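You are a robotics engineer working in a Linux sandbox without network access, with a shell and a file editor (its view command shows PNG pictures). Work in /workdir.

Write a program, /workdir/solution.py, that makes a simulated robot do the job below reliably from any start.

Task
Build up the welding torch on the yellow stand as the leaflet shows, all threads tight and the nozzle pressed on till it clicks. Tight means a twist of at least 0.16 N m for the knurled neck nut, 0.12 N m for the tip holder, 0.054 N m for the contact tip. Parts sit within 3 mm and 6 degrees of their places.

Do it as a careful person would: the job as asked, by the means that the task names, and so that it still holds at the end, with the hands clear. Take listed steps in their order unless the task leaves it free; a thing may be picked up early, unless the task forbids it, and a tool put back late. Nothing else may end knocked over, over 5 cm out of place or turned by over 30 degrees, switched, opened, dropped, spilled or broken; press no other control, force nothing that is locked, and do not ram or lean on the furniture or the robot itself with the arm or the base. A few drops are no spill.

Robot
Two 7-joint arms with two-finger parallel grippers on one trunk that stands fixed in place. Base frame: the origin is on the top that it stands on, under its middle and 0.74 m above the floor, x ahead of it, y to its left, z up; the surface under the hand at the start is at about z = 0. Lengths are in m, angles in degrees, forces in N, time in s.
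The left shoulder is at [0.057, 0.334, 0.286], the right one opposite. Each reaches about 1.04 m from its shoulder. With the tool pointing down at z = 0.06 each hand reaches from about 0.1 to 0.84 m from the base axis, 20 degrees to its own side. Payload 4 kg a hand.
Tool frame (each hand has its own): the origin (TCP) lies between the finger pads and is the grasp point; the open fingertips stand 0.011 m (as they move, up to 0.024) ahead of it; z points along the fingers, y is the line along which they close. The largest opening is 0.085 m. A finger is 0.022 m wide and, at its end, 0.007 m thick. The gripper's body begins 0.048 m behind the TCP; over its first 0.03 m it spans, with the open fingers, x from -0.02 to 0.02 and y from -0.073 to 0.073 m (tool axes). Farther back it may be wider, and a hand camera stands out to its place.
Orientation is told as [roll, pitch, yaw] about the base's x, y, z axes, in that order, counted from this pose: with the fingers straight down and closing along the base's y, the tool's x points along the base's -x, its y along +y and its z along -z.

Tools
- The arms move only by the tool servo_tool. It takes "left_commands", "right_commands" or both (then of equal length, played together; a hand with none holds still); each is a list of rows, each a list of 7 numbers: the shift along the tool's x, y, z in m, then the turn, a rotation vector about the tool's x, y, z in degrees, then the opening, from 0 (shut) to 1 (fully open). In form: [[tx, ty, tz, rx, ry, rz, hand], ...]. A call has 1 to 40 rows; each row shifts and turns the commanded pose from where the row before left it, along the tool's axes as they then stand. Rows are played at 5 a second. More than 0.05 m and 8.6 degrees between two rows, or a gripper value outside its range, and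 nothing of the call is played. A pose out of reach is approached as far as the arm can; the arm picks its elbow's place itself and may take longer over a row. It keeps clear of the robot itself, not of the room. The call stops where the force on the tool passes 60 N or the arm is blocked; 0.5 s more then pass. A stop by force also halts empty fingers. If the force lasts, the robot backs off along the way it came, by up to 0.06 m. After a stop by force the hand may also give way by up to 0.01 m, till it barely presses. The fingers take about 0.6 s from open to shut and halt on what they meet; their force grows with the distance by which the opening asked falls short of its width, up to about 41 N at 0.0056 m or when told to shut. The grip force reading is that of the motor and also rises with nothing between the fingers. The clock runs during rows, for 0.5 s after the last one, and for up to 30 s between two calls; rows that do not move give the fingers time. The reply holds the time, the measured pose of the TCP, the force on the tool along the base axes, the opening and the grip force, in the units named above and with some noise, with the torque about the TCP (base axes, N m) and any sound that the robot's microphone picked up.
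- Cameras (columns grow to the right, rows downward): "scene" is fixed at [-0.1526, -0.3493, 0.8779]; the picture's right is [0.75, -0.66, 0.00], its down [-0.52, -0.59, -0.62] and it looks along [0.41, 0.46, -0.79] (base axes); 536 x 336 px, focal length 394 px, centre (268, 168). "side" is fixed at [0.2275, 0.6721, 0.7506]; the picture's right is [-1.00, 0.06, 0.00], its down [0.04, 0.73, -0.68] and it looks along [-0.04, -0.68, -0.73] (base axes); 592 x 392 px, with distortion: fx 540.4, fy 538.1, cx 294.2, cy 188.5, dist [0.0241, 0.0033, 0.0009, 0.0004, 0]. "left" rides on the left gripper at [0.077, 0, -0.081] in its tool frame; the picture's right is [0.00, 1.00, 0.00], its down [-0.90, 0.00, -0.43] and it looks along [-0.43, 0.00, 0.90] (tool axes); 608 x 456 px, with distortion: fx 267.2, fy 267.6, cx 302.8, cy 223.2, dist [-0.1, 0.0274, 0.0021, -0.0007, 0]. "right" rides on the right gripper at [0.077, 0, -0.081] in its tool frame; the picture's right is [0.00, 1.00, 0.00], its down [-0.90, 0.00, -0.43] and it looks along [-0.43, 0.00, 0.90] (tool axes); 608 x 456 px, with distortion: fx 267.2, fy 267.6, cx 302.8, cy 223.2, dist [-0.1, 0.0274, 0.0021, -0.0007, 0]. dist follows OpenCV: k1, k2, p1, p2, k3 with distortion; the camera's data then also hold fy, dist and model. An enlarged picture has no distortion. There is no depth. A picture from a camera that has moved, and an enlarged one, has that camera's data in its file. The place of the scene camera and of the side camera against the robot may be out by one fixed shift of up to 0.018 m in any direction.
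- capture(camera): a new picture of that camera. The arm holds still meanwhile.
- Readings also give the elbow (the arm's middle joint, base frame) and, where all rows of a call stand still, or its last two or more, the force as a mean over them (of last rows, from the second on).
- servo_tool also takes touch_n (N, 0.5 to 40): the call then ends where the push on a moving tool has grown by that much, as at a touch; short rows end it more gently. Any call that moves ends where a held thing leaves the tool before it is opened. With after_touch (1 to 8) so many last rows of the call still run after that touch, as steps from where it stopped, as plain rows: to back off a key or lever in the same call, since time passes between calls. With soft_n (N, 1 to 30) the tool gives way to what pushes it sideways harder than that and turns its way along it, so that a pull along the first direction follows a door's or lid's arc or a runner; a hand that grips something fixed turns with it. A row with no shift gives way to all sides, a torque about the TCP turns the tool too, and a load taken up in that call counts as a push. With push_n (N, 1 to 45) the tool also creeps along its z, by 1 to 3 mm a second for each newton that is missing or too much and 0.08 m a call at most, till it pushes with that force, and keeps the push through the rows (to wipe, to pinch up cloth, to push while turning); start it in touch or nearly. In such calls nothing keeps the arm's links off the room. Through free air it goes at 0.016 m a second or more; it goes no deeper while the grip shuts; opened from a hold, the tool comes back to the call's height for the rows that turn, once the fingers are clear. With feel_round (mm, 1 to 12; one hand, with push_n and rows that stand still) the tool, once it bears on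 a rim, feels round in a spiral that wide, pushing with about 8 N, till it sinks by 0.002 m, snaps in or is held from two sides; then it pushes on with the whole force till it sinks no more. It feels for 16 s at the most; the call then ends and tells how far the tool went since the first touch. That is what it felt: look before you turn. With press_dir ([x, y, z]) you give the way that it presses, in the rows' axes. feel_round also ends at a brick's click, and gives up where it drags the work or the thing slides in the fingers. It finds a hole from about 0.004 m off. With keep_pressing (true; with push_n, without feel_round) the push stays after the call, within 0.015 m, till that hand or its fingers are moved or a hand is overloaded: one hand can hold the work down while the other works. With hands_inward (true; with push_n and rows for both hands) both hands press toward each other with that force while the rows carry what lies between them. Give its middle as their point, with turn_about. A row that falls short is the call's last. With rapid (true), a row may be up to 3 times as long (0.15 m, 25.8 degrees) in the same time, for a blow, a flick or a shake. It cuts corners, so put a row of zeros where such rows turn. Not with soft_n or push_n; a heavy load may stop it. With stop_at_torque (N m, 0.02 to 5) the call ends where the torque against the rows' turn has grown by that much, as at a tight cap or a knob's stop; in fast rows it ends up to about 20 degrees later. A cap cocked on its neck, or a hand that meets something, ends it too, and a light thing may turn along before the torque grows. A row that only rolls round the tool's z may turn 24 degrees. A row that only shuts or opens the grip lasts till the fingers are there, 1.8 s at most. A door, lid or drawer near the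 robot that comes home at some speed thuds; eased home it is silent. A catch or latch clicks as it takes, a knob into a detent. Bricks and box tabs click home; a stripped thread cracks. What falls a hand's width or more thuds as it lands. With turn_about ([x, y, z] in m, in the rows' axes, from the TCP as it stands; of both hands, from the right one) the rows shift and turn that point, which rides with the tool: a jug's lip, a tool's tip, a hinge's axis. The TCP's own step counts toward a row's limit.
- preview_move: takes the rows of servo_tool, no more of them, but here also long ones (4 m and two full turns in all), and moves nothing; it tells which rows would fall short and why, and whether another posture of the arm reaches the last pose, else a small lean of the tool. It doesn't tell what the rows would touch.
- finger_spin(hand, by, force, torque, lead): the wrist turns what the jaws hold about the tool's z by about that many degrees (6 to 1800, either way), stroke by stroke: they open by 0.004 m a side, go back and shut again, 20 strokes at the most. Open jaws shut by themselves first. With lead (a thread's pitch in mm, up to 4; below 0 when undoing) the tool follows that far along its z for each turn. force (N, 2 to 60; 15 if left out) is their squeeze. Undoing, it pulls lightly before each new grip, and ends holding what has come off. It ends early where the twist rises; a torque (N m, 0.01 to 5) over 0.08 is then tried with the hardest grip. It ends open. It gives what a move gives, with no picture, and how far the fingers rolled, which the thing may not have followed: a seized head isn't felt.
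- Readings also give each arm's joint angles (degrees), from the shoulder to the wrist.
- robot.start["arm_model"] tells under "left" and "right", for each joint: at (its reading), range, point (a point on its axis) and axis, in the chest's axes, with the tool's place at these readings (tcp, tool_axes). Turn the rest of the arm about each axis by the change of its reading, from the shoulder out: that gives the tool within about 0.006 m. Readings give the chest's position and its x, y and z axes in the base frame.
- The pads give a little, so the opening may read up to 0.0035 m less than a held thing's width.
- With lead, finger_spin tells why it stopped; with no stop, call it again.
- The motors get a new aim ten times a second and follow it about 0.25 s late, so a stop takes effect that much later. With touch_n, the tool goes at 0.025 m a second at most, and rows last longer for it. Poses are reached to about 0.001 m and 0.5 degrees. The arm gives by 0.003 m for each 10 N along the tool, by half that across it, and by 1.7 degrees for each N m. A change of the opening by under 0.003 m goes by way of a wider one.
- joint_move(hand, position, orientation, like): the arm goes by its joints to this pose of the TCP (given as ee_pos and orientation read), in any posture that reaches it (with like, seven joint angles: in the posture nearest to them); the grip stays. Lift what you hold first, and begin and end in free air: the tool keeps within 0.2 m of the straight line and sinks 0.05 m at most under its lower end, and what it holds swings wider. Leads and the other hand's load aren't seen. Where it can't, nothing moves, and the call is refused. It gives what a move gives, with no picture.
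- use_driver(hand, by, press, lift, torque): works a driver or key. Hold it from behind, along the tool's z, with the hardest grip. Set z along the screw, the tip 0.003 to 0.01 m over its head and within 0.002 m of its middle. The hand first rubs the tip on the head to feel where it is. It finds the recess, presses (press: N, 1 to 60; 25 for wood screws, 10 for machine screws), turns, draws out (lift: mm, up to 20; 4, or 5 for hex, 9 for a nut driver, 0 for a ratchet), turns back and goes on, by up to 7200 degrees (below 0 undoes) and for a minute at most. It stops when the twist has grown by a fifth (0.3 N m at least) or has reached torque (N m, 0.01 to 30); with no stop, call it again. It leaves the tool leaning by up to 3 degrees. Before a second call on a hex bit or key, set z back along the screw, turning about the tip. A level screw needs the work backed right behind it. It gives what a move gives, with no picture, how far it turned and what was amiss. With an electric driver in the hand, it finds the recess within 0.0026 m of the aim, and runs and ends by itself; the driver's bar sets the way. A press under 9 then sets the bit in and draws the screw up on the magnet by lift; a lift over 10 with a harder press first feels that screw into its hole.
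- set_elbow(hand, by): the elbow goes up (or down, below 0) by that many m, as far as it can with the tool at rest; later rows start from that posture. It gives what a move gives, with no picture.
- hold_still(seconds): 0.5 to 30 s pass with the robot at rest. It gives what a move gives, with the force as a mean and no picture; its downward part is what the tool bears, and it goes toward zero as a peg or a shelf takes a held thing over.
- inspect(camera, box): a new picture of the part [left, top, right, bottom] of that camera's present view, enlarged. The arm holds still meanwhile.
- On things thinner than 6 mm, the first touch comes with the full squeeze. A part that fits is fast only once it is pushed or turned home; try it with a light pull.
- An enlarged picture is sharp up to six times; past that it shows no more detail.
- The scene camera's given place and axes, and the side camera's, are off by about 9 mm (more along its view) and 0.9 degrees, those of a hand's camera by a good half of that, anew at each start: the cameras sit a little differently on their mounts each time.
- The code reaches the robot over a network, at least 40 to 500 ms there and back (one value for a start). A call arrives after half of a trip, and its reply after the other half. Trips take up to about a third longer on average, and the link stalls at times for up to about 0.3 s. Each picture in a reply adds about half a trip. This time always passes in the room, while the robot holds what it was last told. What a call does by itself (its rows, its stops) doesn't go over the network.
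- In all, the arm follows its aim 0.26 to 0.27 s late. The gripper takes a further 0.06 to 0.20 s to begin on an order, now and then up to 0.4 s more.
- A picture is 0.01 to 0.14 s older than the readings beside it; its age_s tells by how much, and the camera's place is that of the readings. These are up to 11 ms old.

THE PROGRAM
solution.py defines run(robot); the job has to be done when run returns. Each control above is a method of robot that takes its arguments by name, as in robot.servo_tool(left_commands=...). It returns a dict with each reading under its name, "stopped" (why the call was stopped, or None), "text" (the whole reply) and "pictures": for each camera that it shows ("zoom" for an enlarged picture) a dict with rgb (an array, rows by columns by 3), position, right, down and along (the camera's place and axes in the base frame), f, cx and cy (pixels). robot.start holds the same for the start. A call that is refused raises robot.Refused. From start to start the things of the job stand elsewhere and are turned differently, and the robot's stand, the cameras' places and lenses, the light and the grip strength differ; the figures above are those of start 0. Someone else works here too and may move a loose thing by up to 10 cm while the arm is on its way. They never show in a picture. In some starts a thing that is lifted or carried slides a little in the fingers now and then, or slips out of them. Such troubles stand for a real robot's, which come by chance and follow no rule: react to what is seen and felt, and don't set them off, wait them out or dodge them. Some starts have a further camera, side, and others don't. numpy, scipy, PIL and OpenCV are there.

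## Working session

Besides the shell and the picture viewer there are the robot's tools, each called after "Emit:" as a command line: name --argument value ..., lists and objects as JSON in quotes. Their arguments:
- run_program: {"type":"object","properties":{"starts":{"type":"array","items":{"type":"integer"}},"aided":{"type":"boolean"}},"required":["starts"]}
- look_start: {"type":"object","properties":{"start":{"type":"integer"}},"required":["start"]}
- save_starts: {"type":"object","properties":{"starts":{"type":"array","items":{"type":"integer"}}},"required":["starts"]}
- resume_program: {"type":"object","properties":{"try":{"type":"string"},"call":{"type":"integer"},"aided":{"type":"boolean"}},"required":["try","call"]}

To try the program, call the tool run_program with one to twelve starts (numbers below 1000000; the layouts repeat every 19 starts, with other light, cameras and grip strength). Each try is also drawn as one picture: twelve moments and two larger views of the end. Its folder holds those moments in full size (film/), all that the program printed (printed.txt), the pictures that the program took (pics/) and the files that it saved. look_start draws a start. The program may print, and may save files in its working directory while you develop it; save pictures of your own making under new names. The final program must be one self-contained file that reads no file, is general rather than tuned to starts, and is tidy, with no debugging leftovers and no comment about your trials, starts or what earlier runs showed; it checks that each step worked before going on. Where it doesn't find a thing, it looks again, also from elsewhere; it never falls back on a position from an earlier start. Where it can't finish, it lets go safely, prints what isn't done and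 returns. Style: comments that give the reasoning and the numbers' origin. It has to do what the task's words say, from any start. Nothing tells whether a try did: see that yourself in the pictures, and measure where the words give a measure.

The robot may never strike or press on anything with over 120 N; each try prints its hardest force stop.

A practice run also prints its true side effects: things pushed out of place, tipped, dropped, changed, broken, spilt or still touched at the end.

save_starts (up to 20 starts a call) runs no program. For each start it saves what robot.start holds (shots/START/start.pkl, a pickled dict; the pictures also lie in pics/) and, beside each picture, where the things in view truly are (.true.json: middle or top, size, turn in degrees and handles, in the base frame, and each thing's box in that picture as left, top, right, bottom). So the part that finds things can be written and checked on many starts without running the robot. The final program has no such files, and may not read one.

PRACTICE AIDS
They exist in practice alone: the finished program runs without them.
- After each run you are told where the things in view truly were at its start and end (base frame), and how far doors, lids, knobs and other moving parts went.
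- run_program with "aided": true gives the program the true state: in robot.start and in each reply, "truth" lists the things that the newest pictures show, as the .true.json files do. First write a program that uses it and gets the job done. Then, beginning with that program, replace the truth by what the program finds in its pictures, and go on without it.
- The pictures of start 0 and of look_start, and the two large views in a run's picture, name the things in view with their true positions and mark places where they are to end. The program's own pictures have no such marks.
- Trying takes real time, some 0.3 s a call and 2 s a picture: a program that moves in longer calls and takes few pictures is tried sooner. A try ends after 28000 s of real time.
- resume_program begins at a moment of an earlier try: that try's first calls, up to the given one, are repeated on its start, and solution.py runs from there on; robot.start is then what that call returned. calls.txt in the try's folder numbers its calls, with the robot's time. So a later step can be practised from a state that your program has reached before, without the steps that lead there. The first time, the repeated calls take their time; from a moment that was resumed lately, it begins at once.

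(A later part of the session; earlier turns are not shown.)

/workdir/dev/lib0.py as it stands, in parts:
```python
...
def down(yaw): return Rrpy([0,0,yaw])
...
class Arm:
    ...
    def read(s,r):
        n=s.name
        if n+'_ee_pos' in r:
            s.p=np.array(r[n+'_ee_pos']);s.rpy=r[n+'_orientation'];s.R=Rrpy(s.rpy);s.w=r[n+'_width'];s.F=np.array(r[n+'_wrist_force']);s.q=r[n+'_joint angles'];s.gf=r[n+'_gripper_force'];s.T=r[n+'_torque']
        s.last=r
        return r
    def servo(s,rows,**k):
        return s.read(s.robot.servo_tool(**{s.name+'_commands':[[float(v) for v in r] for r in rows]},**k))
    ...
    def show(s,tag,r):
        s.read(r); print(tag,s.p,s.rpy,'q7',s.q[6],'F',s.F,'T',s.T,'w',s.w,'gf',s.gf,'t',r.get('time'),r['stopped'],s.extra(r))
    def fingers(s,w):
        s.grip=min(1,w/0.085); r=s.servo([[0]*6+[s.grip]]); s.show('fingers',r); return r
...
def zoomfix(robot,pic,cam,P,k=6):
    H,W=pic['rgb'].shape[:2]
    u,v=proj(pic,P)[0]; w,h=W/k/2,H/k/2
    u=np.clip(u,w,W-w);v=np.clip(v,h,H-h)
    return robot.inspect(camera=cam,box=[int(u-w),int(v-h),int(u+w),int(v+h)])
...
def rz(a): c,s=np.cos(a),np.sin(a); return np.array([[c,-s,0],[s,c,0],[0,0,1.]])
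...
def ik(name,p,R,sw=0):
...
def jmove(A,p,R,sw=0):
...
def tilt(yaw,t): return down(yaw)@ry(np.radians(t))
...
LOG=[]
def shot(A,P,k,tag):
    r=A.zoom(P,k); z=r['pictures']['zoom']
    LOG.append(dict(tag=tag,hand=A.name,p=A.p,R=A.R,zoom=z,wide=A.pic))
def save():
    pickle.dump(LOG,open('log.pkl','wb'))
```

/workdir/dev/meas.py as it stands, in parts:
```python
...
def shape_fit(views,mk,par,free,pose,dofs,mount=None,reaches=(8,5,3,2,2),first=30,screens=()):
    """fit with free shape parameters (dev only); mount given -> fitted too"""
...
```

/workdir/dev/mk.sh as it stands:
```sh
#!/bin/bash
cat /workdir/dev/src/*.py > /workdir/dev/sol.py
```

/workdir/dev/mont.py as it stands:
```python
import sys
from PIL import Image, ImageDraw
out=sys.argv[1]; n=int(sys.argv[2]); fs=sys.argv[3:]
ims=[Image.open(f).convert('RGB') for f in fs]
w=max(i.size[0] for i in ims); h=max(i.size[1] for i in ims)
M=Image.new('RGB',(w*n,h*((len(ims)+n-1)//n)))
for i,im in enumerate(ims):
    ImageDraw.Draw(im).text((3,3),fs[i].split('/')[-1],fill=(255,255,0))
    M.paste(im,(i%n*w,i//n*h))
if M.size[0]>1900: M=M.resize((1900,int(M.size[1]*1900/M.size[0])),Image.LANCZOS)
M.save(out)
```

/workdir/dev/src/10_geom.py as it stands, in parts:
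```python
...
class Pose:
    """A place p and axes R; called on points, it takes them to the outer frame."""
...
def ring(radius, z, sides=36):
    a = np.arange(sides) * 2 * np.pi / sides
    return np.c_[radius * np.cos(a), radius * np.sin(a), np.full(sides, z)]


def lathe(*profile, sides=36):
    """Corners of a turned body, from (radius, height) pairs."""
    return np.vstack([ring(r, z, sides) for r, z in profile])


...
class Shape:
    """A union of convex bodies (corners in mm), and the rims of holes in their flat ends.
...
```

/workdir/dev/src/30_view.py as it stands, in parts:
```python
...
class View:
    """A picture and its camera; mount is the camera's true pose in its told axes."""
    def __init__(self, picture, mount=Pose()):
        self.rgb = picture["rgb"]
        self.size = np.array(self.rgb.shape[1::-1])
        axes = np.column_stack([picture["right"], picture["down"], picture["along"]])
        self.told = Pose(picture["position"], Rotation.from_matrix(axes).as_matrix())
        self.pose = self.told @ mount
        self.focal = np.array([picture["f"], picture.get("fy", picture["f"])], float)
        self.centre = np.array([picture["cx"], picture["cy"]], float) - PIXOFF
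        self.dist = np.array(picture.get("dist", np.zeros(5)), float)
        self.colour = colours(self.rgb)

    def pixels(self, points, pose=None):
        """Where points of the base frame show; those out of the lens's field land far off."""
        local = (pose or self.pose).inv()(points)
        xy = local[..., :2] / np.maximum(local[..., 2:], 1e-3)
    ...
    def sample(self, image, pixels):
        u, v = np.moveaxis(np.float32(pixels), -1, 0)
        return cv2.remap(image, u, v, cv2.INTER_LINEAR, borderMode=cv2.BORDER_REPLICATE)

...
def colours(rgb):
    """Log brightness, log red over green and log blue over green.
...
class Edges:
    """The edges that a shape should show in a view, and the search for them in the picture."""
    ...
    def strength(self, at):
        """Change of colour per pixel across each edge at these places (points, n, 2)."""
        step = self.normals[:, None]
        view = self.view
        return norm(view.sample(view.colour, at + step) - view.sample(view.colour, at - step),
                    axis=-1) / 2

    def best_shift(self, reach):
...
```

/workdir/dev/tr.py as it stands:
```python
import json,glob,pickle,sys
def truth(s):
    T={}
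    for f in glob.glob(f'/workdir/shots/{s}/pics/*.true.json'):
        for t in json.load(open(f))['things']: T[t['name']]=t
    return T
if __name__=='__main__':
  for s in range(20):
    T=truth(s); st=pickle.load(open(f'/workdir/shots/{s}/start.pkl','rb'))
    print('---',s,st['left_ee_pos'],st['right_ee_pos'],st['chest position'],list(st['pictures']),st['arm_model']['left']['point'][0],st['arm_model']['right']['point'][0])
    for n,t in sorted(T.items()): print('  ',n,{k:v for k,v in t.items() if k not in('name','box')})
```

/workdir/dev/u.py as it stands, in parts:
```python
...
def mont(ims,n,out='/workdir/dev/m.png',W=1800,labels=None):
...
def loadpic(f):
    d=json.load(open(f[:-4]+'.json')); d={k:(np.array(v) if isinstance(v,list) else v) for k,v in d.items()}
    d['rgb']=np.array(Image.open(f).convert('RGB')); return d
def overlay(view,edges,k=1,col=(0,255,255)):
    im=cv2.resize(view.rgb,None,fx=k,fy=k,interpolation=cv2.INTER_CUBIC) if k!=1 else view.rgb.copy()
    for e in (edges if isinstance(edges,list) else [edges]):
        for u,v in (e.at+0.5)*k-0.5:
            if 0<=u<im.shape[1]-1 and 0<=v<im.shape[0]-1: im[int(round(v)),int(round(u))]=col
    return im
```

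View /workdir/dev/m.png

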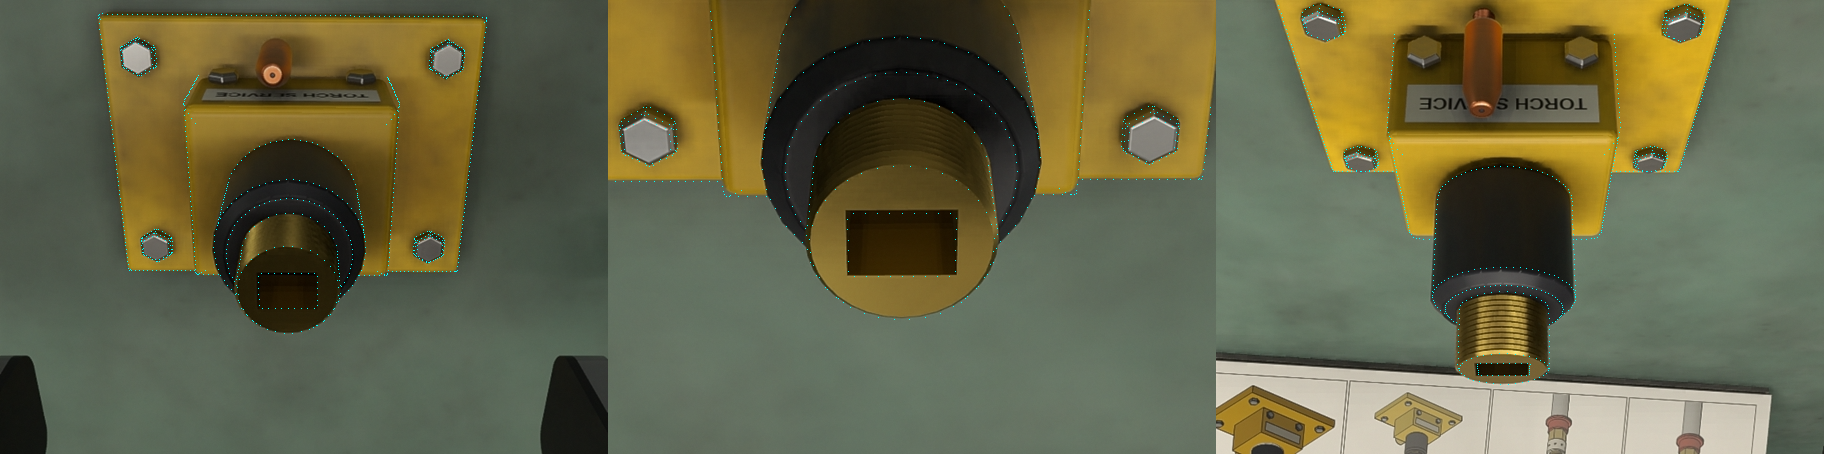

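```bash
cd /workdir/dev; python3 - <<'E'
import re
s=open('src/30_view.py').read()
s=s.replace('''        self.colour = colours(self.rgb)
''','''        self.colour = colours(self.rgb)
        sharp = cv2.GaussianBlur(np.float32(self.rgb), (0, 0), 0.8)
        level = cv2.blur(sharp.mean(axis=2), (15, 15)) + 20
        self.sharp, self.level = sharp, level
''')
s=s.replace('''        return norm(view.sample(view.colour, at + step) - view.sample(view.colour, at - step),
                    axis=-1) / 2
''','''        change = view.sample(view.sharp, at + step) - view.sample(view.sharp, at - step)
        # A change of hue counts three times, since shadows and gleams have little of it.
        change = 3 * change - 2 * change.mean(axis=-1, keepdims=True)
        return norm(change, axis=-1) / (2 * np.sqrt(3) * view.sample(view.level, at))
''')
open('src/30_view.py','w').write(s)
E
./mk.sh; cat > meas3.py <<'E'
from meas import *
from tr import truth
T=truth(2)
_,pose,m=pickle.load(open('stand2.pkl','rb'))
P='../runs/003_start2/pics/%03d_zoom.png'
L=pickle.load(open('../runs/004_start2/log.pkl','rb'))
MK={
'knurled neck nut':(lambda p:Shape([lathe((p['r'],0),(p['r'],p['z1'])),lathe((p['r2'],p['z1']),(p['r2'],p['z2']),(p['r3'],19))],[ring(p['b'],19)]),dict(r=18.5,z1=13,r2=17,z2=18,r3=16,b=9.6),[9,12]),
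'insulator':(lambda p:Shape([lathe((p['r'],0),(p['r'],p['z1'])),lathe((p['r2'],p['z1']),(p['r2'],p['z2']),(p['r3'],14))],[ring(p['b'],14)]),dict(r=13.5,z1=2,r2=10.5,z2=13,r3=9.6,b=6.3),[17,20]),
'gas diffuser':(lambda p:Shape([lathe((p['r2'],0),(p['r2'],p['z2']),(p['r3'],14))],[ring(p['b'],14)]),dict(r2=9.3,z2=13.3,r3=8.6,b=6.7),[25,28]),
'gas nozzle':(lambda p:Shape([lathe((p['r2'],0),(p['r2'],p['z2']),(p['r3'],p['h']))],[ring(p['b'],p['h'])]),dict(r2=13.5,z2=45,r3=9.8,b=7.8,h=67),[33,36]),
'torch neck':(lambda p:Shape([lathe((p['r'],14),(p['r'],p['z1'])),lathe((p['r2'],p['z1']),(p['r2'],p['z2'])),lathe((p['r3'],p['z2']),(p['r3'],p['z3'])),lathe((p['r4'],p['z3']),(p['r4'],109),(p['r5'],110))],[]),dict(r=11,z1=17,r2=8.5,z2=90,r3=5.5,z3=102,r4=4,r5=3),[50,53,55,57]),
}
ims=[]
for n,(mk,par,ids) in MK.items():
    V=[View(loadpic(P%i),m) for i in ids]
    c=T[n]['centre'];pose=Pose([c[0],c[1],T[n]['foot_top_z'][0]])
    print(n,c)
    par,pose,_=shape_fit(V,mk,par,[],pose,[0,1],None,(8,5),25)
    par,pose,_=shape_fit(V,mk,par,list(par),pose,[0,1],None,(8,6,5,3,2,2),0)
    ims+=[overlay(v,Edges(v,mk(par),pose)) for v in V[1:3]]
mont(ims,3)
E
python3 meas3.py
```

```text
knurled neck nut [0.202, -0.266, 0.01]
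med res 1.3146770457607282 pose [ 201.2467 -265.7285    0.    ] [0. 0. 0.] {'r': 18.5, 'z1': 13.0, 'r2': 17.0, 'z2': 18.0, 'r3': 16.0, 'b': 9.6}
med res 0.30844471952230884 pose [ 201.2814 -265.6515    0.    ] [0. 0. 0.] {'r': 18.34, 'z1': 13.98, 'r2': 16.58, 'z2': 18.32, 'r3': 15.78, 'b': 9.7}
insulator [0.282, -0.137, 0.007]
med res 1.25699942112617 pose [ 281.354  -136.0792    0.    ] [0. 0. 0.] {'r': 13.5, 'z1': 2.0, 'r2': 10.5, 'z2': 13.0, 'r3': 9.6, 'b': 6.3}
med res 0.5387476983667954 pose [ 281.4217 -136.2086    0.    ] [0. 0. 0.] {'r': 13.61, 'z1': 2.1, 'r2': 10.57, 'z2': 12.98, 'r3': 9.85, 'b': 6.46}
gas diffuser [0.224, -0.041, 0.007]
med res 1.3241263465643456 pose [222.8467 -40.7572   0.    ] [0. 0. 0.] {'r2': 9.3, 'z2': 13.3, 'r3': 8.6, 'b': 6.7}
med res 0.5124500871251414 pose [223.1232 -40.7215   0.    ] [0. 0. 0.] {'r2': 9.49, 'z2': 13.06, 'r3': 8.94, 'b': 6.92}
gas nozzle [0.287, -0.074, 0.034]
med res 0.9051045236085984 pose [286.5919 -73.619    0.    ] [0. 0. 0.] {'r2': 13.5, 'z2': 45.0, 'r3': 9.8, 'b': 7.8, 'h': 67.0}
med res 0.5393383435222959 pose [285.9406 -73.4947   0.    ] [0. 0. 0.] {'r2': 13.42, 'z2': 45.12, 'r3': 10.25, 'b': 8.15, 'h': 67.86}
torch neck [0.689, -0.104, 0.065]
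med res 0.7068166257809675 pose [ 688.129  -103.7637   10.    ] [0. 0. 0.] {'r': 11.0, 'z1': 17.0, 'r2': 8.5, 'z2': 90.0, 'r3': 5.5, 'z3': 102.0, 'r4': 4.0, 'r5': 3.0}
med res 0.4282999555646032 pose [ 688.0449 -103.7984   10.    ] [0. 0. 0.] {'r': 10.83, 'z1': 17.86, 'r2': 8.46, 'z2': 90.22, 'r3': 5.44, 'z3': 101.74, 'r4': 3.87, 'r5': 3.03}
```

View /workdir/dev/m.png

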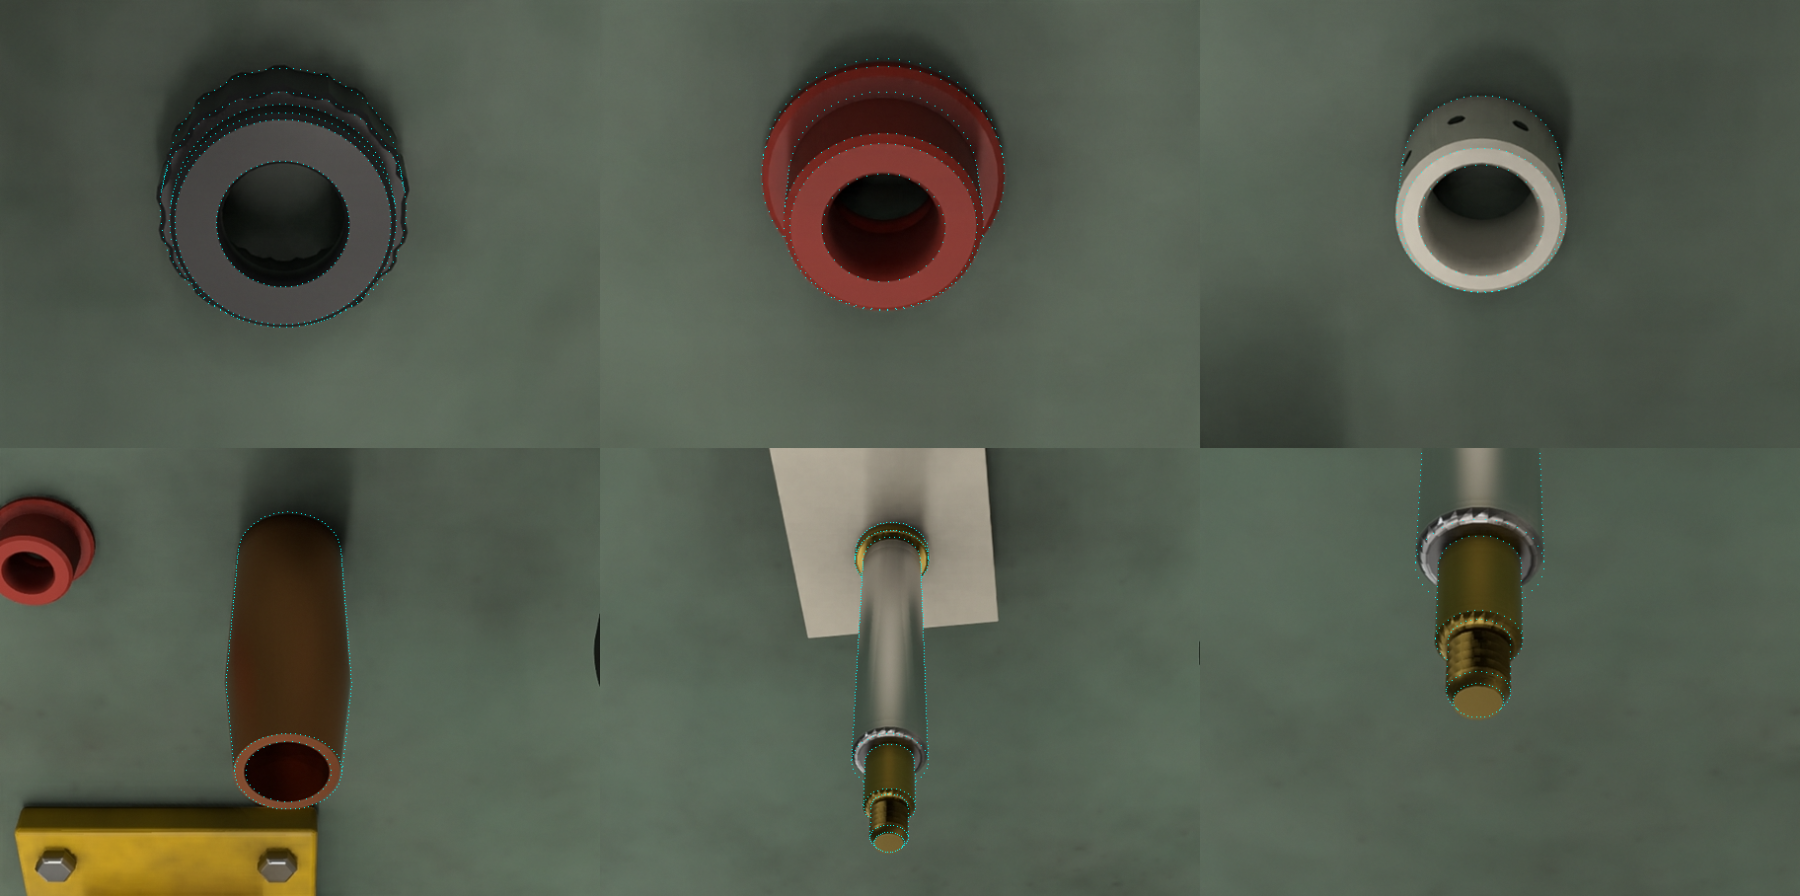

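```bash
cd /workdir; cat >> dev/lib0.py <<'E'
def ext(w): return 0.0105+np.sqrt(0.0571**2-(w/2-0.0049)**2)-0.043
class Arm2(Arm):
    def __init__(s,robot,name):
        super().__init__(robot,name); s.sync()
    def sync(s): s.ap=s.p.copy(); s.aR=s.R.copy()
    def extra(s,r): return [l for l in Arm.extra(s,r) if 'joints allow' not in l]
    def jm(s,p,R,sw=0):
        r=jmove(s,p,R,sw); s.ap=np.array(p,float); s.aR=R
        assert r and not r['stopped']
    def go(s,p,R=None,step=0.04,ang=8,tag='go',**k):
        R=s.aR if R is None else R; p=np.array(p,float)
        rows=s.rows(p,R,step,ang,s.ap,s.aR)
        for i in range(0,len(rows),40):
            r=s.servo(rows[i:i+40],**k)
            if r['stopped']: break
        s.ap=p;s.aR=R
        s.show(f'{tag} err {np.round((s.p-p)*1e3,1)}',r)
        if r['stopped'] or np.linalg.norm(s.p-p)>0.004: s.sync()
        return r
    def dz(s,d,**k): return s.go(s.ap+[0,0,d],**k)
    def still(s,n=5,tag='still',**k):
        r=s.servo([[0]*6+[s.grip]]*n,**k); s.show(tag,r)
        if k: s.sync()
        return r
S=np.array([0.43903,-0.1095,0.0]); Z=np.array([0,0,1.])
def side(robot,P,k=6,cam='side'):
    if cam not in CAMS: CAMS[cam]=robot.capture(camera=cam)['pictures'][cam]
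    r=zoomfix(robot,CAMS[cam],cam,P,k)
    print('TRUTH',[(t['name'],t['centre'],t['yaw'],t['tilt'],t['foot_top_z']) for t in r.get('truth',[]) if np.linalg.norm(np.array(t['centre'])[:2]-P[:2])<0.03])
CAMS={}
E
cat > dev/t3.py <<'E'
def run(robot):
    A=Arm2(robot,'right');B=Arm2(robot,'left')
    B.jm([0.35,0.25,0.45],down(180))
    N=np.array([0.6887,-0.104,0.01])
    A.jm(N+Z*0.2,down(187)); A.fingers(0.045)
    A.go(N+Z*0.08); A.fingers(0); shot(A,N+Z*0.05,2,'neck held')
    A.dz(0.025,step=0.005);A.dz(0.11); shot(A,A.p-Z*0.07,5,'plug'); shot(A,N+Z*0.014,6,'hole')
    A.go(S+Z*(0.098+0.08+0.02),down(179.9)); side(robot,S+Z*0.12,8);side(robot,S+Z*0.12,8,'scene')
    A.dz(-0.017,step=0.01)
    A.dz(-0.022,step=0.002,touch_n=5)
    A.still(); side(robot,S+Z*0.12,8)
    if A.p[2]>0.17:
        A.still(push_n=10,feel_round=3,tag='feel'); side(robot,S+Z*0.12,8)
    A.fingers(0.045);A.dz(0.1); side(robot,S+Z*0.14,4); shot(A,S+Z*0.16,3,'neck on')
    A.jm([0.45,-0.45,0.4],down(180))
    # nut with the left hand
    N=np.array([0.2019,-0.266,0.0])
    for yaw in range(0,360,30):
      for t in (38,-38):
        R=tilt(yaw,t); q=ik('left',N,R); q2=ik('left',S+Z*0.1,R); print(yaw,t,R[:,2].round(2),R[2,0].round(2),None if q is None else q.round(0),None if q2 is None else q2.round(0))
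    save()
E
cat dev/lib0.py dev/t3.py > solution.py
```

```text
(no output)
```

Emit:
run_program --starts '[2]' --aided true

```text
start 2: the program ran to its end; ended at 58 s after 30 calls; force stops 0; side effects: none; picture: runs/005_start2/film.png
truly, at the start (base frame, m): torch neck middle [0.689, -0.104, 0.065], turned 7.0 degrees; insulator middle [0.282, -0.137, 0.007], turned -116.0 degrees; gas diffuser middle [0.224, -0.041, 0.007], turned 152.0 degrees; knurled neck nut middle [0.202, -0.266, 0.01], turned -85.0 degrees; tip holder middle [0.612, 0.046, 0.014], turned 160.0 degrees; contact tip middle [0.445, -0.145, 0.026], turned -161.0 degrees; gas nozzle middle [0.287, -0.074, 0.034], turned -143.0 degrees; leaflet middle [0.506, 0.246, 0.133], turned -11.0 degrees; nylon block middle [0.659, -0.108, 0.012], turned 7.0 degrees
truly, at the end (base frame, m): torch neck middle [0.44, -0.11, 0.138], turned -1.0 degrees; insulator middle [0.282, -0.137, 0.007], turned -116.0 degrees; gas diffuser middle [0.224, -0.041, 0.007], turned 152.0 degrees; knurled neck nut middle [0.202, -0.266, 0.01], turned -85.0 degrees; tip holder middle [0.612, 0.046, 0.014], turned 160.0 degrees; contact tip middle [0.445, -0.145, 0.026], turned -161.0 degrees; gas nozzle middle [0.287, -0.074, 0.034], turned -143.0 degrees; leaflet middle [0.506, 0.246, 0.133], turned -11.0 degrees
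[-1.1, 0.7, -178.1] q7 -27.9 F [ 0.  -0.9  0.9] T [-0.05, 0.02, -0.02] w 0.0449 gf 0.1 t 53.1 None []
TRUTH [('torch neck', [0.44, -0.11, 0.138], -1.0, 0, [0.083, 0.193])]
right jm [ 0.45 -0.45  0.4 ] err [ 0.4 -0.1  0.5] [ 0.1 -0.1  0.3] like [-17.  13.   0.  75.  -0.  92.  17.] q [-15.8, 12.9, 2.1, 74.5, -0.6, 92.6, 18.1] t 57.9 None []
0 38 [-0.62  0.   -0.79] 0.62 [ 61.  75.   0.  44. -33.  83. 129.] [ 38.  76.   0.  22. -24. 112. 139.]
0 -38 [ 0.62  0.   -0.79] -0.62 [95. 64.  0. 72. 46. 58. 55.] [ 67.  43.   0. 100.  63.  39.  62.]
30 38 [-0.53 -0.31 -0.79] 0.62 [ 58.  63.   0.  74. -49.  55. 125.] [ 32.  61.   0.  58. -33.  83. 128.]
30 -38 [ 0.53  0.31 -0.79] -0.62 [92. 77.  0. 39. 32. 87. 50.] [68. 52.  0. 77. 42. 64. 58.]
60 38 [-0.31 -0.53 -0.79] 0.62 [ 61.  56.   0.  97. -81.  32. 132.] [ 30.  49.   0.  84. -47.  57. 120.]
60 -38 [ 0.31  0.53 -0.79] -0.62 None [65. 64.  0. 49. 30. 91. 49.]
90 38 [-0.   -0.62 -0.79] 0.62 [  71.   52.    0.  110. -147.   22.  164.] [ 33.  41.   0. 105. -72.  33. 119.]
90 -38 [ 0.    0.62 -0.79] -0.62 None None
120 38 [ 0.31 -0.53 -0.79] 0.62 [  84.   52.    0.  109.  139.   22. -160.] [  44.   37.    0.  116. -134.   14.  148.]
120 -38 [-0.31  0.53 -0.79] -0.62 None None
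150 38 [ 0.53 -0.31 -0.79] 0.62 [  93.   56.    0.   95.   76.   34. -131.] [  58.   37.    0.  114.  109.   18. -133.]
150 -38 [-0.53  0.31 -0.79] -0.62 None None
180 38 [ 0.62 -0.   -0.79] 0.62 [  95.   64.    0.   72.   46.   58. -125.] [  67.   43.    0.  100.   63.   39. -118.]
180 -38 [-0.62  0.   -0.79] -0.62 [ 61.  75.   0.  44. -33.  83. -51.] [ 38.  76.   0.  22. -24. 112. -41.]
210 38 [ 0.53  0.31 -0.79] 0.62 [  92.   77.    0.   39.   32.   87. -130.] [  68.   52.    0.   77.   42.   64. -122.]
210 -38 [-0.53 -0.31 -0.79] -0.62 [ 58.  63.   0.  74. -49.  55. -55.] [ 32.  61.   0.  58. -33.  83. -52.]
240 38 [ 0.31  0.53 -0.79] 0.62 None [  65.   64.    0.   49.   30.   91. -131.]
240 -38 [-0.31 -0.53 -0.79] -0.62 [ 61.  56.   0.  97. -81.  32. -48.] [ 30.  49.   0.  84. -47.  57. -60.]
270 38 [ 0.    0.62 -0.79] 0.62 None None
270 -38 [-0.   -0.62 -0.79] -0.62 [  71.   52.    0.  110. -147.   22.  -16.] [ 33.  41.   0. 105. -72.  33. -61.]
300 38 [-0.31  0.53 -0.79] 0.62 None None
300 -38 [ 0.31 -0.53 -0.79] -0.62 [ 84.  52.   0. 109. 139.  22.  20.] [  44.   37.    0.  116. -134.   14.  -32.]
330 38 [-0.53  0.31 -0.79] 0.62 None None
330 -38 [ 0.53 -0.31 -0.79] -0.62 [93. 56.  0. 95. 76. 34. 49.] [ 58.  37.   0. 114. 109.  18.  47.]
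```

```bash
cd /workdir; head -n -24 runs/005*/printed.txt | cut -c1-400; tail -3 runs/005*/calls.txt; python3 dev/mont.py dev/m.png 3 runs/005*/pics/*zoom.png
```

```text
left jm [0.35 0.25 0.45] err [ 0.1  0.1 -0.2] [ 0.2  0.1 -0.2] like [ 15.  -1.   0.  81.   0. 100. -15.] q [9.3, -0.9, -5.8, 81.3, 0.0, 99.8, -14.9] t 8.8 None []
right jm [ 0.6887 -0.104   0.21  ] err [-0.6  0.1 -0.1] [0.1 0.  0.1] like [ 20.  57.   0.  32.   0.  91. -13.] q [19.4, 57.1, -1.0, 32.1, 0.7, 90.8, -12.9] t 17.5 None []
fingers [ 0.6881 -0.104   0.21  ] [-0.1, 0.0, -172.9] q7 -12.8 F [ 0.  -0.2 -0.2] T [0.01, 0.02, 0.03] w 0.0449 gf 0.1 t 19.0 None []
go err [-0.4 -0.5 -1.1] [ 0.6883 -0.1045  0.0889] [-0.1, 0.0, -172.9] q7 -12.9 F [-1.   0.3 -0.2] T [-0.01, -0.02, 0.01] w 0.0449 gf 0.0 t 20.6 None []
fingers [ 0.6882 -0.1043  0.0893] [-0.1, 0.0, -172.9] q7 -12.9 F [-0.5 -0.5  0.6] T [0.01, 0.0, 0.02] w 0.0168 gf 31.7 t 22.6 None []
go err [-0.2 -0.2  0.3] [ 0.6885 -0.1042  0.1153] [-0.1, 0.0, -172.9] q7 -12.9 F [ 0.  -0.8 -1.2] T [-0.01, 0.0, -0.02] w 0.0168 gf 32.1 t 25.6 None []
go err [-0.8 -0.3 -0.1] [ 0.6879 -0.1043  0.2249] [-0.1, 0.0, -172.9] q7 -12.8 F [ 0.4 -0.4 -2.8] T [-0.01, 0.0, 0.01] w 0.0168 gf 31.9 t 27.1 None []
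go err [ 0.7 -0.7 -0.8] [ 0.4397 -0.1102  0.1972] [0.0, 0.2, 179.9] q7 -30.8 F [-0.2 -0.5 -1.7] T [-0.01, 0.01, 0.0] w 0.0168 gf 31.8 t 32.3 None []
TRUTH [('torch neck', [0.441, -0.11, 0.173], -6.0, 0, [0.118, 0.228])]
TRUTH [('torch neck', [0.441, -0.11, 0.173], -6.0, 0, [0.118, 0.228])]
go err [0.1 0.2 0.2] [ 0.4391 -0.1093  0.1812] [0.0, 0.2, 179.9] q7 -31.0 F [-0.1  0.6 -1.3] T [-0.01, 0.0, 0.01] w 0.0168 gf 31.7 t 36.4 None []
go err [ 0.2 -0.4 16.4] [ 0.4392 -0.1099  0.1754] [0.0, 0.2, 179.9] q7 -31.0 F [ 0.3 -0.7  0. ] T [-0.04, -0.02, 0.0] w 0.0168 gf 31.6 t 38.4 stopped in row 6 (right hand): the force on the tool changed by as much as was asked; the commanded pose now lies on the row's line, as far along as the tool got ["stopped in row 6 (right hand): the force on the tool changed by as much as was asked; the comm
still [ 0.4393 -0.1099  0.1754] [0.1, 0.2, 179.9] q7 -31.0 F [-0.2 -1.2 -0.1] T [-0.05, 0.03, 0.02] w 0.0168 gf 31.9 t 40.3 None []
TRUTH [('torch neck', [0.44, -0.11, 0.151], -6.0, 0, [0.096, 0.206])]
feel [ 0.4384 -0.1112  0.1622] [-1.1, 0.6, -178.1] q7 -28.1 F [-0.6  1.1  0.5] T [0.04, 0.02, 0.02] w 0.0168 gf 32.1 t 49.4 stopped in row 5 (right hand): it sank and bears again, or is held from two sides; the commanded pose is now the measured one ['the right tool went since the first touch: [-0.0009, -0.0015, -0.013]', 'stopped in row 5 (right hand): it sank and bears again, or is held from two
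TRUTH [('torch neck', [0.439, -0.111, 0.138], -1.0, 1, [0.083, 0.194])]
fingers [ 0.4385 -0.1112  0.1622] [-1.1, 0.6, -178.1] q7 -28.1 F [0.1 0.1 0.4] T [-0.03, 0.02, 0.01] w 0.0449 gf 0.0 t 51.5 None []
go err [ 0.5 -0.7  1.6] [ 0.4389 -0.1119  0.2638] [-1.1, 0.7, -178.1] q7 -27.9 F [ 0.  -0.9  0.9] T [-0.05, 0.02, -0.02] w 0.0449 gf 0.1 t 53.1 None []
TRUTH [('torch neck', [0.44, -0.11, 0.138], -1.0, 0, [0.083, 0.193])]
right jm [ 0.45 -0.45  0.4 ] err [ 0.4 -0.1  0.5] [ 0.1 -0.1  0.3] like [-17.  13.   0.  75.  -0.  92.  17.] q [-15.8, 12.9, 2.1, 74.5, -0.6, 92.6, 18.1] t 57.9 None []
28 53.9 s capture
29 54.4 s inspect
30 57.9 s joint_move
```

View /workdir/dev/m.png

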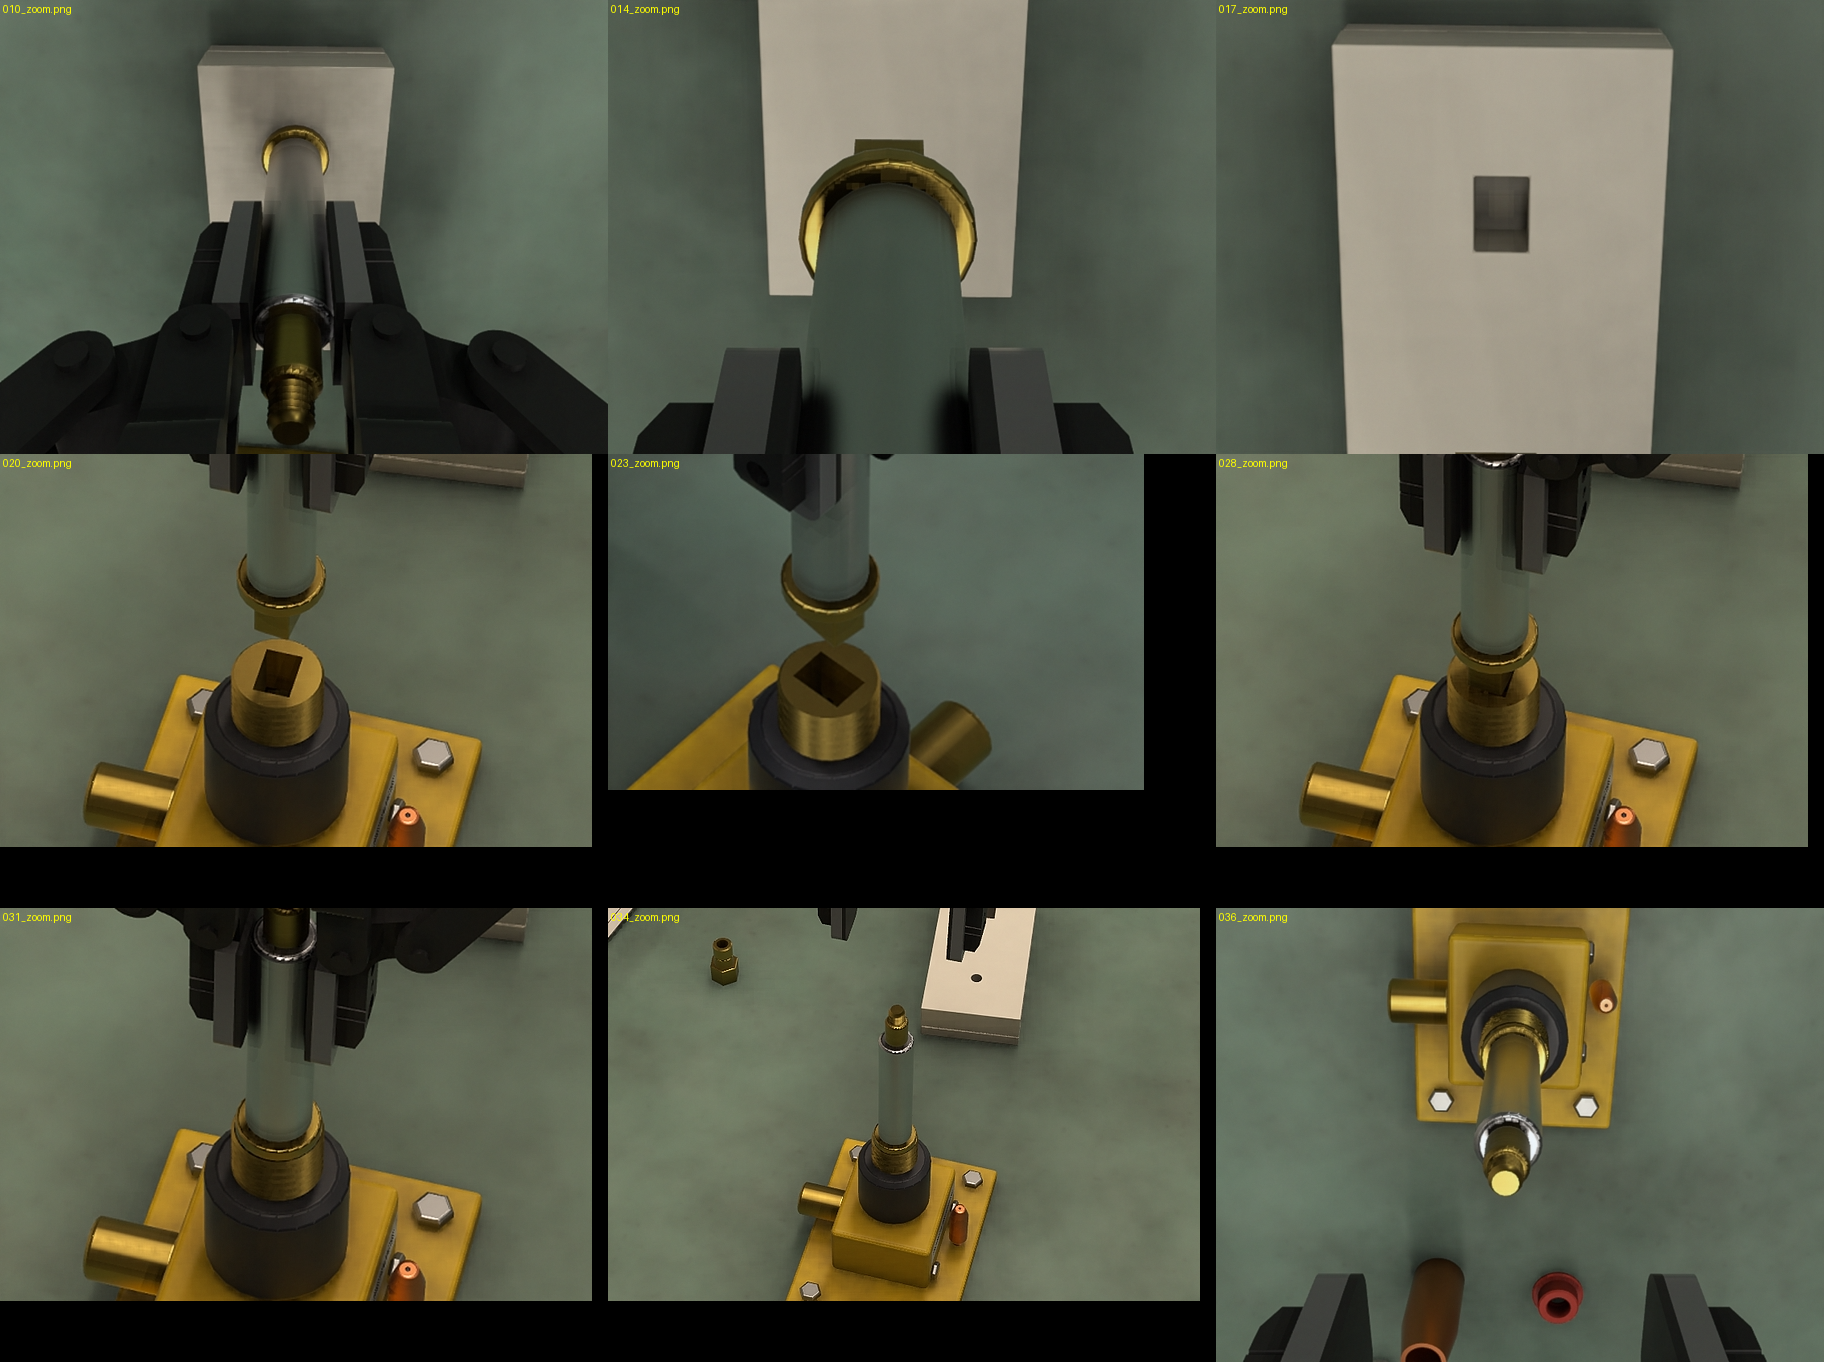

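```bash
cd /workdir; cat > dev/t4.py <<'E'
def arc(B,deg,c,dz=0,step=8,**k):
    n=int(np.ceil(abs(deg)/step)); ax=B.aR.T@Z
    rows=[[*(ax*dz/n),*(ax*deg/n),B.grip]]*n
    r=B.servo(rows,turn_about=(B.aR.T@(c-B.ap)).tolist(),**k); B.show(f'arc {deg}',r)
    Q=rz(np.radians(deg)); B.ap=c+Q@(B.ap-c)+Z*dz; B.aR=Q@B.aR
    if r['stopped']: B.sync()
    return r
def run(robot):
    A=Arm2(robot,'right');B=Arm2(robot,'left')
    pic=robot.capture(camera='side')['pictures']['side']
    p=np.array([0.4,-0.3,0.2]); v=pic['position']-p-[0,0,0.05]; v/=np.linalg.norm(v)
    z=-Z+v*v[2]; z/=np.linalg.norm(z)
    for R,w in ((np.c_[np.cross(v,z),v,z],0.045),(np.c_[-v,np.cross(z,-v),z],0.045),(np.c_[-v,np.cross(z,-v),z],0.012)):
        A.jm(p,R); A.fingers(w)
        LOG.append(dict(tag='grip',p=A.p,R=A.R,w=A.w,zoom=zoomfix(robot,pic,'side',p-z*0.1,1.9)['pictures']['zoom']))
    save()
    A.jm([0.45,-0.55,0.4],down(180))
    N=np.array([0.2019,-0.266,0.0]);R=tilt(255,-38)
    off=Z*0.0095-R[:,2]*ext(0.038)+R[:,2]*np.array([1,1,0])*0.008
    B.jm(N+off+Z*0.25,R); B.fingers(0.06); B.dz(-0.2); shot(B,N+Z*0.01,4,'nut'); B.dz(-0.05,step=0.01,touch_n=5)
    B.fingers(0); side(robot,N); B.dz(0.22); shot(B,B.p-off,3,'nut held')
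    R2=tilt(265,-38); off2=R2@R.T@off
    B.go(S+off2+Z*0.21,R2); side(robot,S+Z*0.19); shot(B,B.p-off2,3,'nut held')
    B.go(S+off2+Z*0.13,step=0.005,touch_n=5); side(robot,S+Z*0.15,3)
    B.go(S+off2+Z*0.085,step=0.005,touch_n=5); side(robot,S+Z*0.15,3,'scene'); side(robot,S+Z*0.1);shot(B,B.p-off2,3,'nut on')
    save()
E
cat dev/lib0.py dev/t4.py > solution.py
```

```text
(no output)
```

Emit:
resume_program --try "005_start2" --call 30 --aided true

```text
start 2: the program ran to its end; ended at 112 s after 35 calls; force stops 0; side effects: ts nut is still touched; picture: runs/006_start2/film.png
truly, at the start (base frame, m): torch neck middle [0.689, -0.104, 0.065], turned 7.0 degrees; insulator middle [0.282, -0.137, 0.007], turned -116.0 degrees; gas diffuser middle [0.224, -0.041, 0.007], turned 152.0 degrees; knurled neck nut middle [0.202, -0.266, 0.01], turned -85.0 degrees; tip holder middle [0.612, 0.046, 0.014], turned 160.0 degrees; contact tip middle [0.445, -0.145, 0.026], turned -161.0 degrees; gas nozzle middle [0.287, -0.074, 0.034], turned -143.0 degrees; leaflet middle [0.506, 0.246, 0.133], turned -11.0 degrees; nylon block middle [0.659, -0.108, 0.012], turned 7.0 degrees
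truly, at the end (base frame, m): torch neck middle [0.44, -0.11, 0.138], turned -2.0 degrees; insulator middle [0.282, -0.137, 0.007], turned -116.0 degrees; gas diffuser middle [0.224, -0.041, 0.007], turned 152.0 degrees; knurled neck nut middle [0.439, -0.11, 0.168], turned -77.0 degrees; tip holder middle [0.612, 0.046, 0.014], turned 160.0 degrees; contact tip middle [0.445, -0.145, 0.026], turned -161.0 degrees; gas nozzle middle [0.287, -0.074, 0.034], turned -143.0 degrees; nylon block middle [0.659, -0.108, 0.012], turned 7.0 degrees; leaflet middle [0.506, 0.246, 0.133], turned -11.0 degrees
6, -40.2, 38.0, -111.9] t 85.8 None []
fingers [ 0.2041 -0.257   0.2772] [0.1, -38.2, -105.2] q7 -111.8 F [ 0.3 -0.6  0.1] T [0.01, 0.05, 0.01] w 0.0603 gf 0.0 t 87.3 None []
go err [-1.  -0.3  0.2] [ 0.2033 -0.2575  0.0777] [0.2, -38.2, -105.3] q7 -73.6 F [ 0.5 -0.3 -0.2] T [-0.01, -0.01, 0.0] w 0.0603 gf 0.0 t 89.1 None []
go err [-0.8 -0.2 -0.1] [ 0.2035 -0.2574  0.0274] [0.1, -38.2, -105.1] q7 -70.5 F [ 0.2 -0.9  0.6] T [-0.05, 0.02, 0.0] w 0.0603 gf 0.1 t 93.1 None []
fingers [ 0.2036 -0.2575  0.0277] [0.1, -38.2, -105.2] q7 -70.6 F [ 0.7  0.1 -0.4] T [0.02, -0.02, -0.01] w 0.0369 gf 32.0 t 95.0 None []
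TRUTH [('knurled neck nut', [0.202, -0.266, 0.01], -86.0, 0, [0.0, 0.019])]
go err [-0.3 -0.1  1. ] [ 0.204  -0.2573  0.2485] [0.1, -38.1, -105.2] q7 -106.2 F [ 0.8  0.  -0.3] T [0.01, -0.03, 0.03] w 0.0369 gf 31.0 t 98.0 None []
go err [-2.  -0.9 -0.7] [ 0.4378 -0.1013  0.2368] [0.2, -38.1, -95.3] q7 -84.4 F [-0.6  0.1 -0.4] T [0.01, 0.0, 0.0] w 0.0369 gf 31.6 t 102.4 None []
TRUTH [('torch neck', [0.44, -0.11, 0.138], -1.0, 0, [0.083, 0.193]), ('knurled neck nut', [0.437, -0.11, 0.219], -76.0, 0, [0.209, 0.228])]
go err [-0.5 -0.3 28.8] [ 0.4393 -0.1007  0.1863] [0.2, -38.1, -95.3] q7 -76.6 F [0.4 0.  0.3] T [0.0, -0.01, -0.02] w 0.0369 gf 30.7 t 107.4 stopped in row 13 (left hand): the force on the tool changed by as much as was asked; the commanded pose now lies on the row's line, as far along as the tool got ["stopped in row 13 (left hand): the force on the tool changed by as much as was asked; the commanded pose now lies on the row's line, as far along as the tool got"]
TRUTH [('torch neck', [0.44, -0.11, 0.138], -2.0, 0, [0.083, 0.193]), ('knurled neck nut', [0.439, -0.11, 0.169], -77.0, 2, [0.158, 0.179])]
go err [-0.4 -0.7 73.6] [ 0.4394 -0.1011  0.1861] [0.2, -38.1, -95.3] q7 -76.7 F [-0.3 -0.5  0.8] T [-0.01, 0.0, 0.01] w 0.0369 gf 30.9 t 109.3 stopped in row 3 (left hand): the force on the tool changed by as much as was asked; the commanded pose now lies on the row's line, as far along as the tool got ["stopped in row 3 (left hand): the force on the tool changed by as much as was asked; the commanded pose now lies on the row's line, as far along as the tool got"]
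TRUTH [('torch neck', [0.44, -0.11, 0.138], -2.0, 0, [0.083, 0.193]), ('knurled neck nut', [0.439, -0.11, 0.168], -77.0, 2, [0.158, 0.179])]
TRUTH [('torch neck', [0.44, -0.11, 0.138], -2.0, 0, [0.083, 0.193]), ('knurled neck nut', [0.439, -0.11, 0.168], -77.0, 2, [0.158, 0.179])]
```

```bash
cd /workdir; ls runs; cat runs/006*/printed.txt | cut -c1-300; tail -3 runs/006*/calls.txt; python3 dev/mont.py dev/m.png 3 runs/006*/pics/*zoom.png
```

```text
002_start10
003_start2
004_start2
005_start2
006_start2
right jm [ 0.4 -0.3  0.2] err [ 0.  -0.3  0.2] [0.1 0.2 0.2] like [  0.  46.   0.  77.  -6. 105. -96.] q [1.2, 46.2, 2.1, 76.4, -6.2, 105.3, -94.9] t 65.1 None []
fingers [ 0.4    -0.3003  0.2003] [48.0, -0.1, 83.1] q7 -94.9 F [0.7 0.3 0. ] T [-0.02, 0.0, 0.02] w 0.0448 gf 0.0 t 66.2 None []
right jm [ 0.4 -0.3  0.2] err [ 0.   0.4 -0.2] [ 0.2 -0.   0. ] like [  0.  46.   0.  77.  -6. 105.  -6.] q [-0.2, 46.2, -0.4, 76.6, -5.3, 104.9, -6.2] t 72.2 None []
fingers [ 0.4    -0.2996  0.1999] [-0.2, -47.9, 173.2] q7 -6.2 F [-0.4  0.6 -0.4] T [0.03, 0.0, 0.03] w 0.0448 gf 0.0 t 73.3 None []
right jm [ 0.4 -0.3  0.2] err [ 0.   0.4 -0.2] [ 0.1 -0.   0.1] like [  0.  46.   0.  77.  -6. 105.  -6.] q [-0.2, 46.2, -0.4, 76.6, -5.4, 104.9, -6.2] t 74.9 None []
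fingers [ 0.4    -0.2995  0.1998] [-0.2, -47.9, 173.2] q7 -6.2 F [ 0.7 -0.1  0.2] T [0.03, 0.02, -0.01] w 0.0118 gf 0.0 t 76.4 None []
right jm [ 0.45 -0.55  0.4 ] err [-0.8  0.   0.5] [0.1 0.  0.1] like [-29.  19.   0.  67.   0.  95.  29.] q [-28.3, 18.5, 2.2, 66.9, -0.8, 94.7, 30.4] t 79.8 None []
left jm [ 0.2043 -0.2572  0.2775] err [0.1 0.2 0. ] [-0.1 -0.1 -0. ] like [  64.   24.    0.   94.  -40.   38. -112.] q [63.5, 23.9, -0.8, 94.6, -40.2, 38.0, -111.9] t 85.8 None []
fingers [ 0.2041 -0.257   0.2772] [0.1, -38.2, -105.2] q7 -111.8 F [ 0.3 -0.6  0.1] T [0.01, 0.05, 0.01] w 0.0603 gf 0.0 t 87.3 None []
go err [-1.  -0.3  0.2] [ 0.2033 -0.2575  0.0777] [0.2, -38.2, -105.3] q7 -73.6 F [ 0.5 -0.3 -0.2] T [-0.01, -0.01, 0.0] w 0.0603 gf 0.0 t 89.1 None []
go err [-0.8 -0.2 -0.1] [ 0.2035 -0.2574  0.0274] [0.1, -38.2, -105.1] q7 -70.5 F [ 0.2 -0.9  0.6] T [-0.05, 0.02, 0.0] w 0.0603 gf 0.1 t 93.1 None []
fingers [ 0.2036 -0.2575  0.0277] [0.1, -38.2, -105.2] q7 -70.6 F [ 0.7  0.1 -0.4] T [0.02, -0.02, -0.01] w 0.0369 gf 32.0 t 95.0 None []
TRUTH [('knurled neck nut', [0.202, -0.266, 0.01], -86.0, 0, [0.0, 0.019])]
go err [-0.3 -0.1  1. ] [ 0.204  -0.2573  0.2485] [0.1, -38.1, -105.2] q7 -106.2 F [ 0.8  0.  -0.3] T [0.01, -0.03, 0.03] w 0.0369 gf 31.0 t 98.0 None []
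go err [-2.  -0.9 -0.7] [ 0.4378 -0.1013  0.2368] [0.2, -38.1, -95.3] q7 -84.4 F [-0.6  0.1 -0.4] T [0.01, 0.0, 0.0] w 0.0369 gf 31.6 t 102.4 None []
TRUTH [('torch neck', [0.44, -0.11, 0.138], -1.0, 0, [0.083, 0.193]), ('knurled neck nut', [0.437, -0.11, 0.219], -76.0, 0, [0.209, 0.228])]
go err [-0.5 -0.3 28.8] [ 0.4393 -0.1007  0.1863] [0.2, -38.1, -95.3] q7 -76.6 F [0.4 0.  0.3] T [0.0, -0.01, -0.02] w 0.0369 gf 30.7 t 107.4 stopped in row 13 (left hand): the force on the tool changed by as much as was asked; the commanded pose now lies on the row's line, as far along as the tool 
TRUTH [('torch neck', [0.44, -0.11, 0.138], -2.0, 0, [0.083, 0.193]), ('knurled neck nut', [0.439, -0.11, 0.169], -77.0, 2, [0.158, 0.179])]
go err [-0.4 -0.7 73.6] [ 0.4394 -0.1011  0.1861] [0.2, -38.1, -95.3] q7 -76.7 F [-0.3 -0.5  0.8] T [-0.01, 0.0, 0.01] w 0.0369 gf 30.9 t 109.3 stopped in row 3 (left hand): the force on the tool changed by as much as was asked; the commanded pose now lies on the row's line, as far along as the tool
TRUTH [('torch neck', [0.44, -0.11, 0.138], -2.0, 0, [0.083, 0.193]), ('knurled neck nut', [0.439, -0.11, 0.168], -77.0, 2, [0.158, 0.179])]
TRUTH [('torch neck', [0.44, -0.11, 0.138], -2.0, 0, [0.083, 0.193]), ('knurled neck nut', [0.439, -0.11, 0.168], -77.0, 2, [0.158, 0.179])]
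63 110.7 s inspect
64 111.2 s capture
65 111.7 s inspect
```

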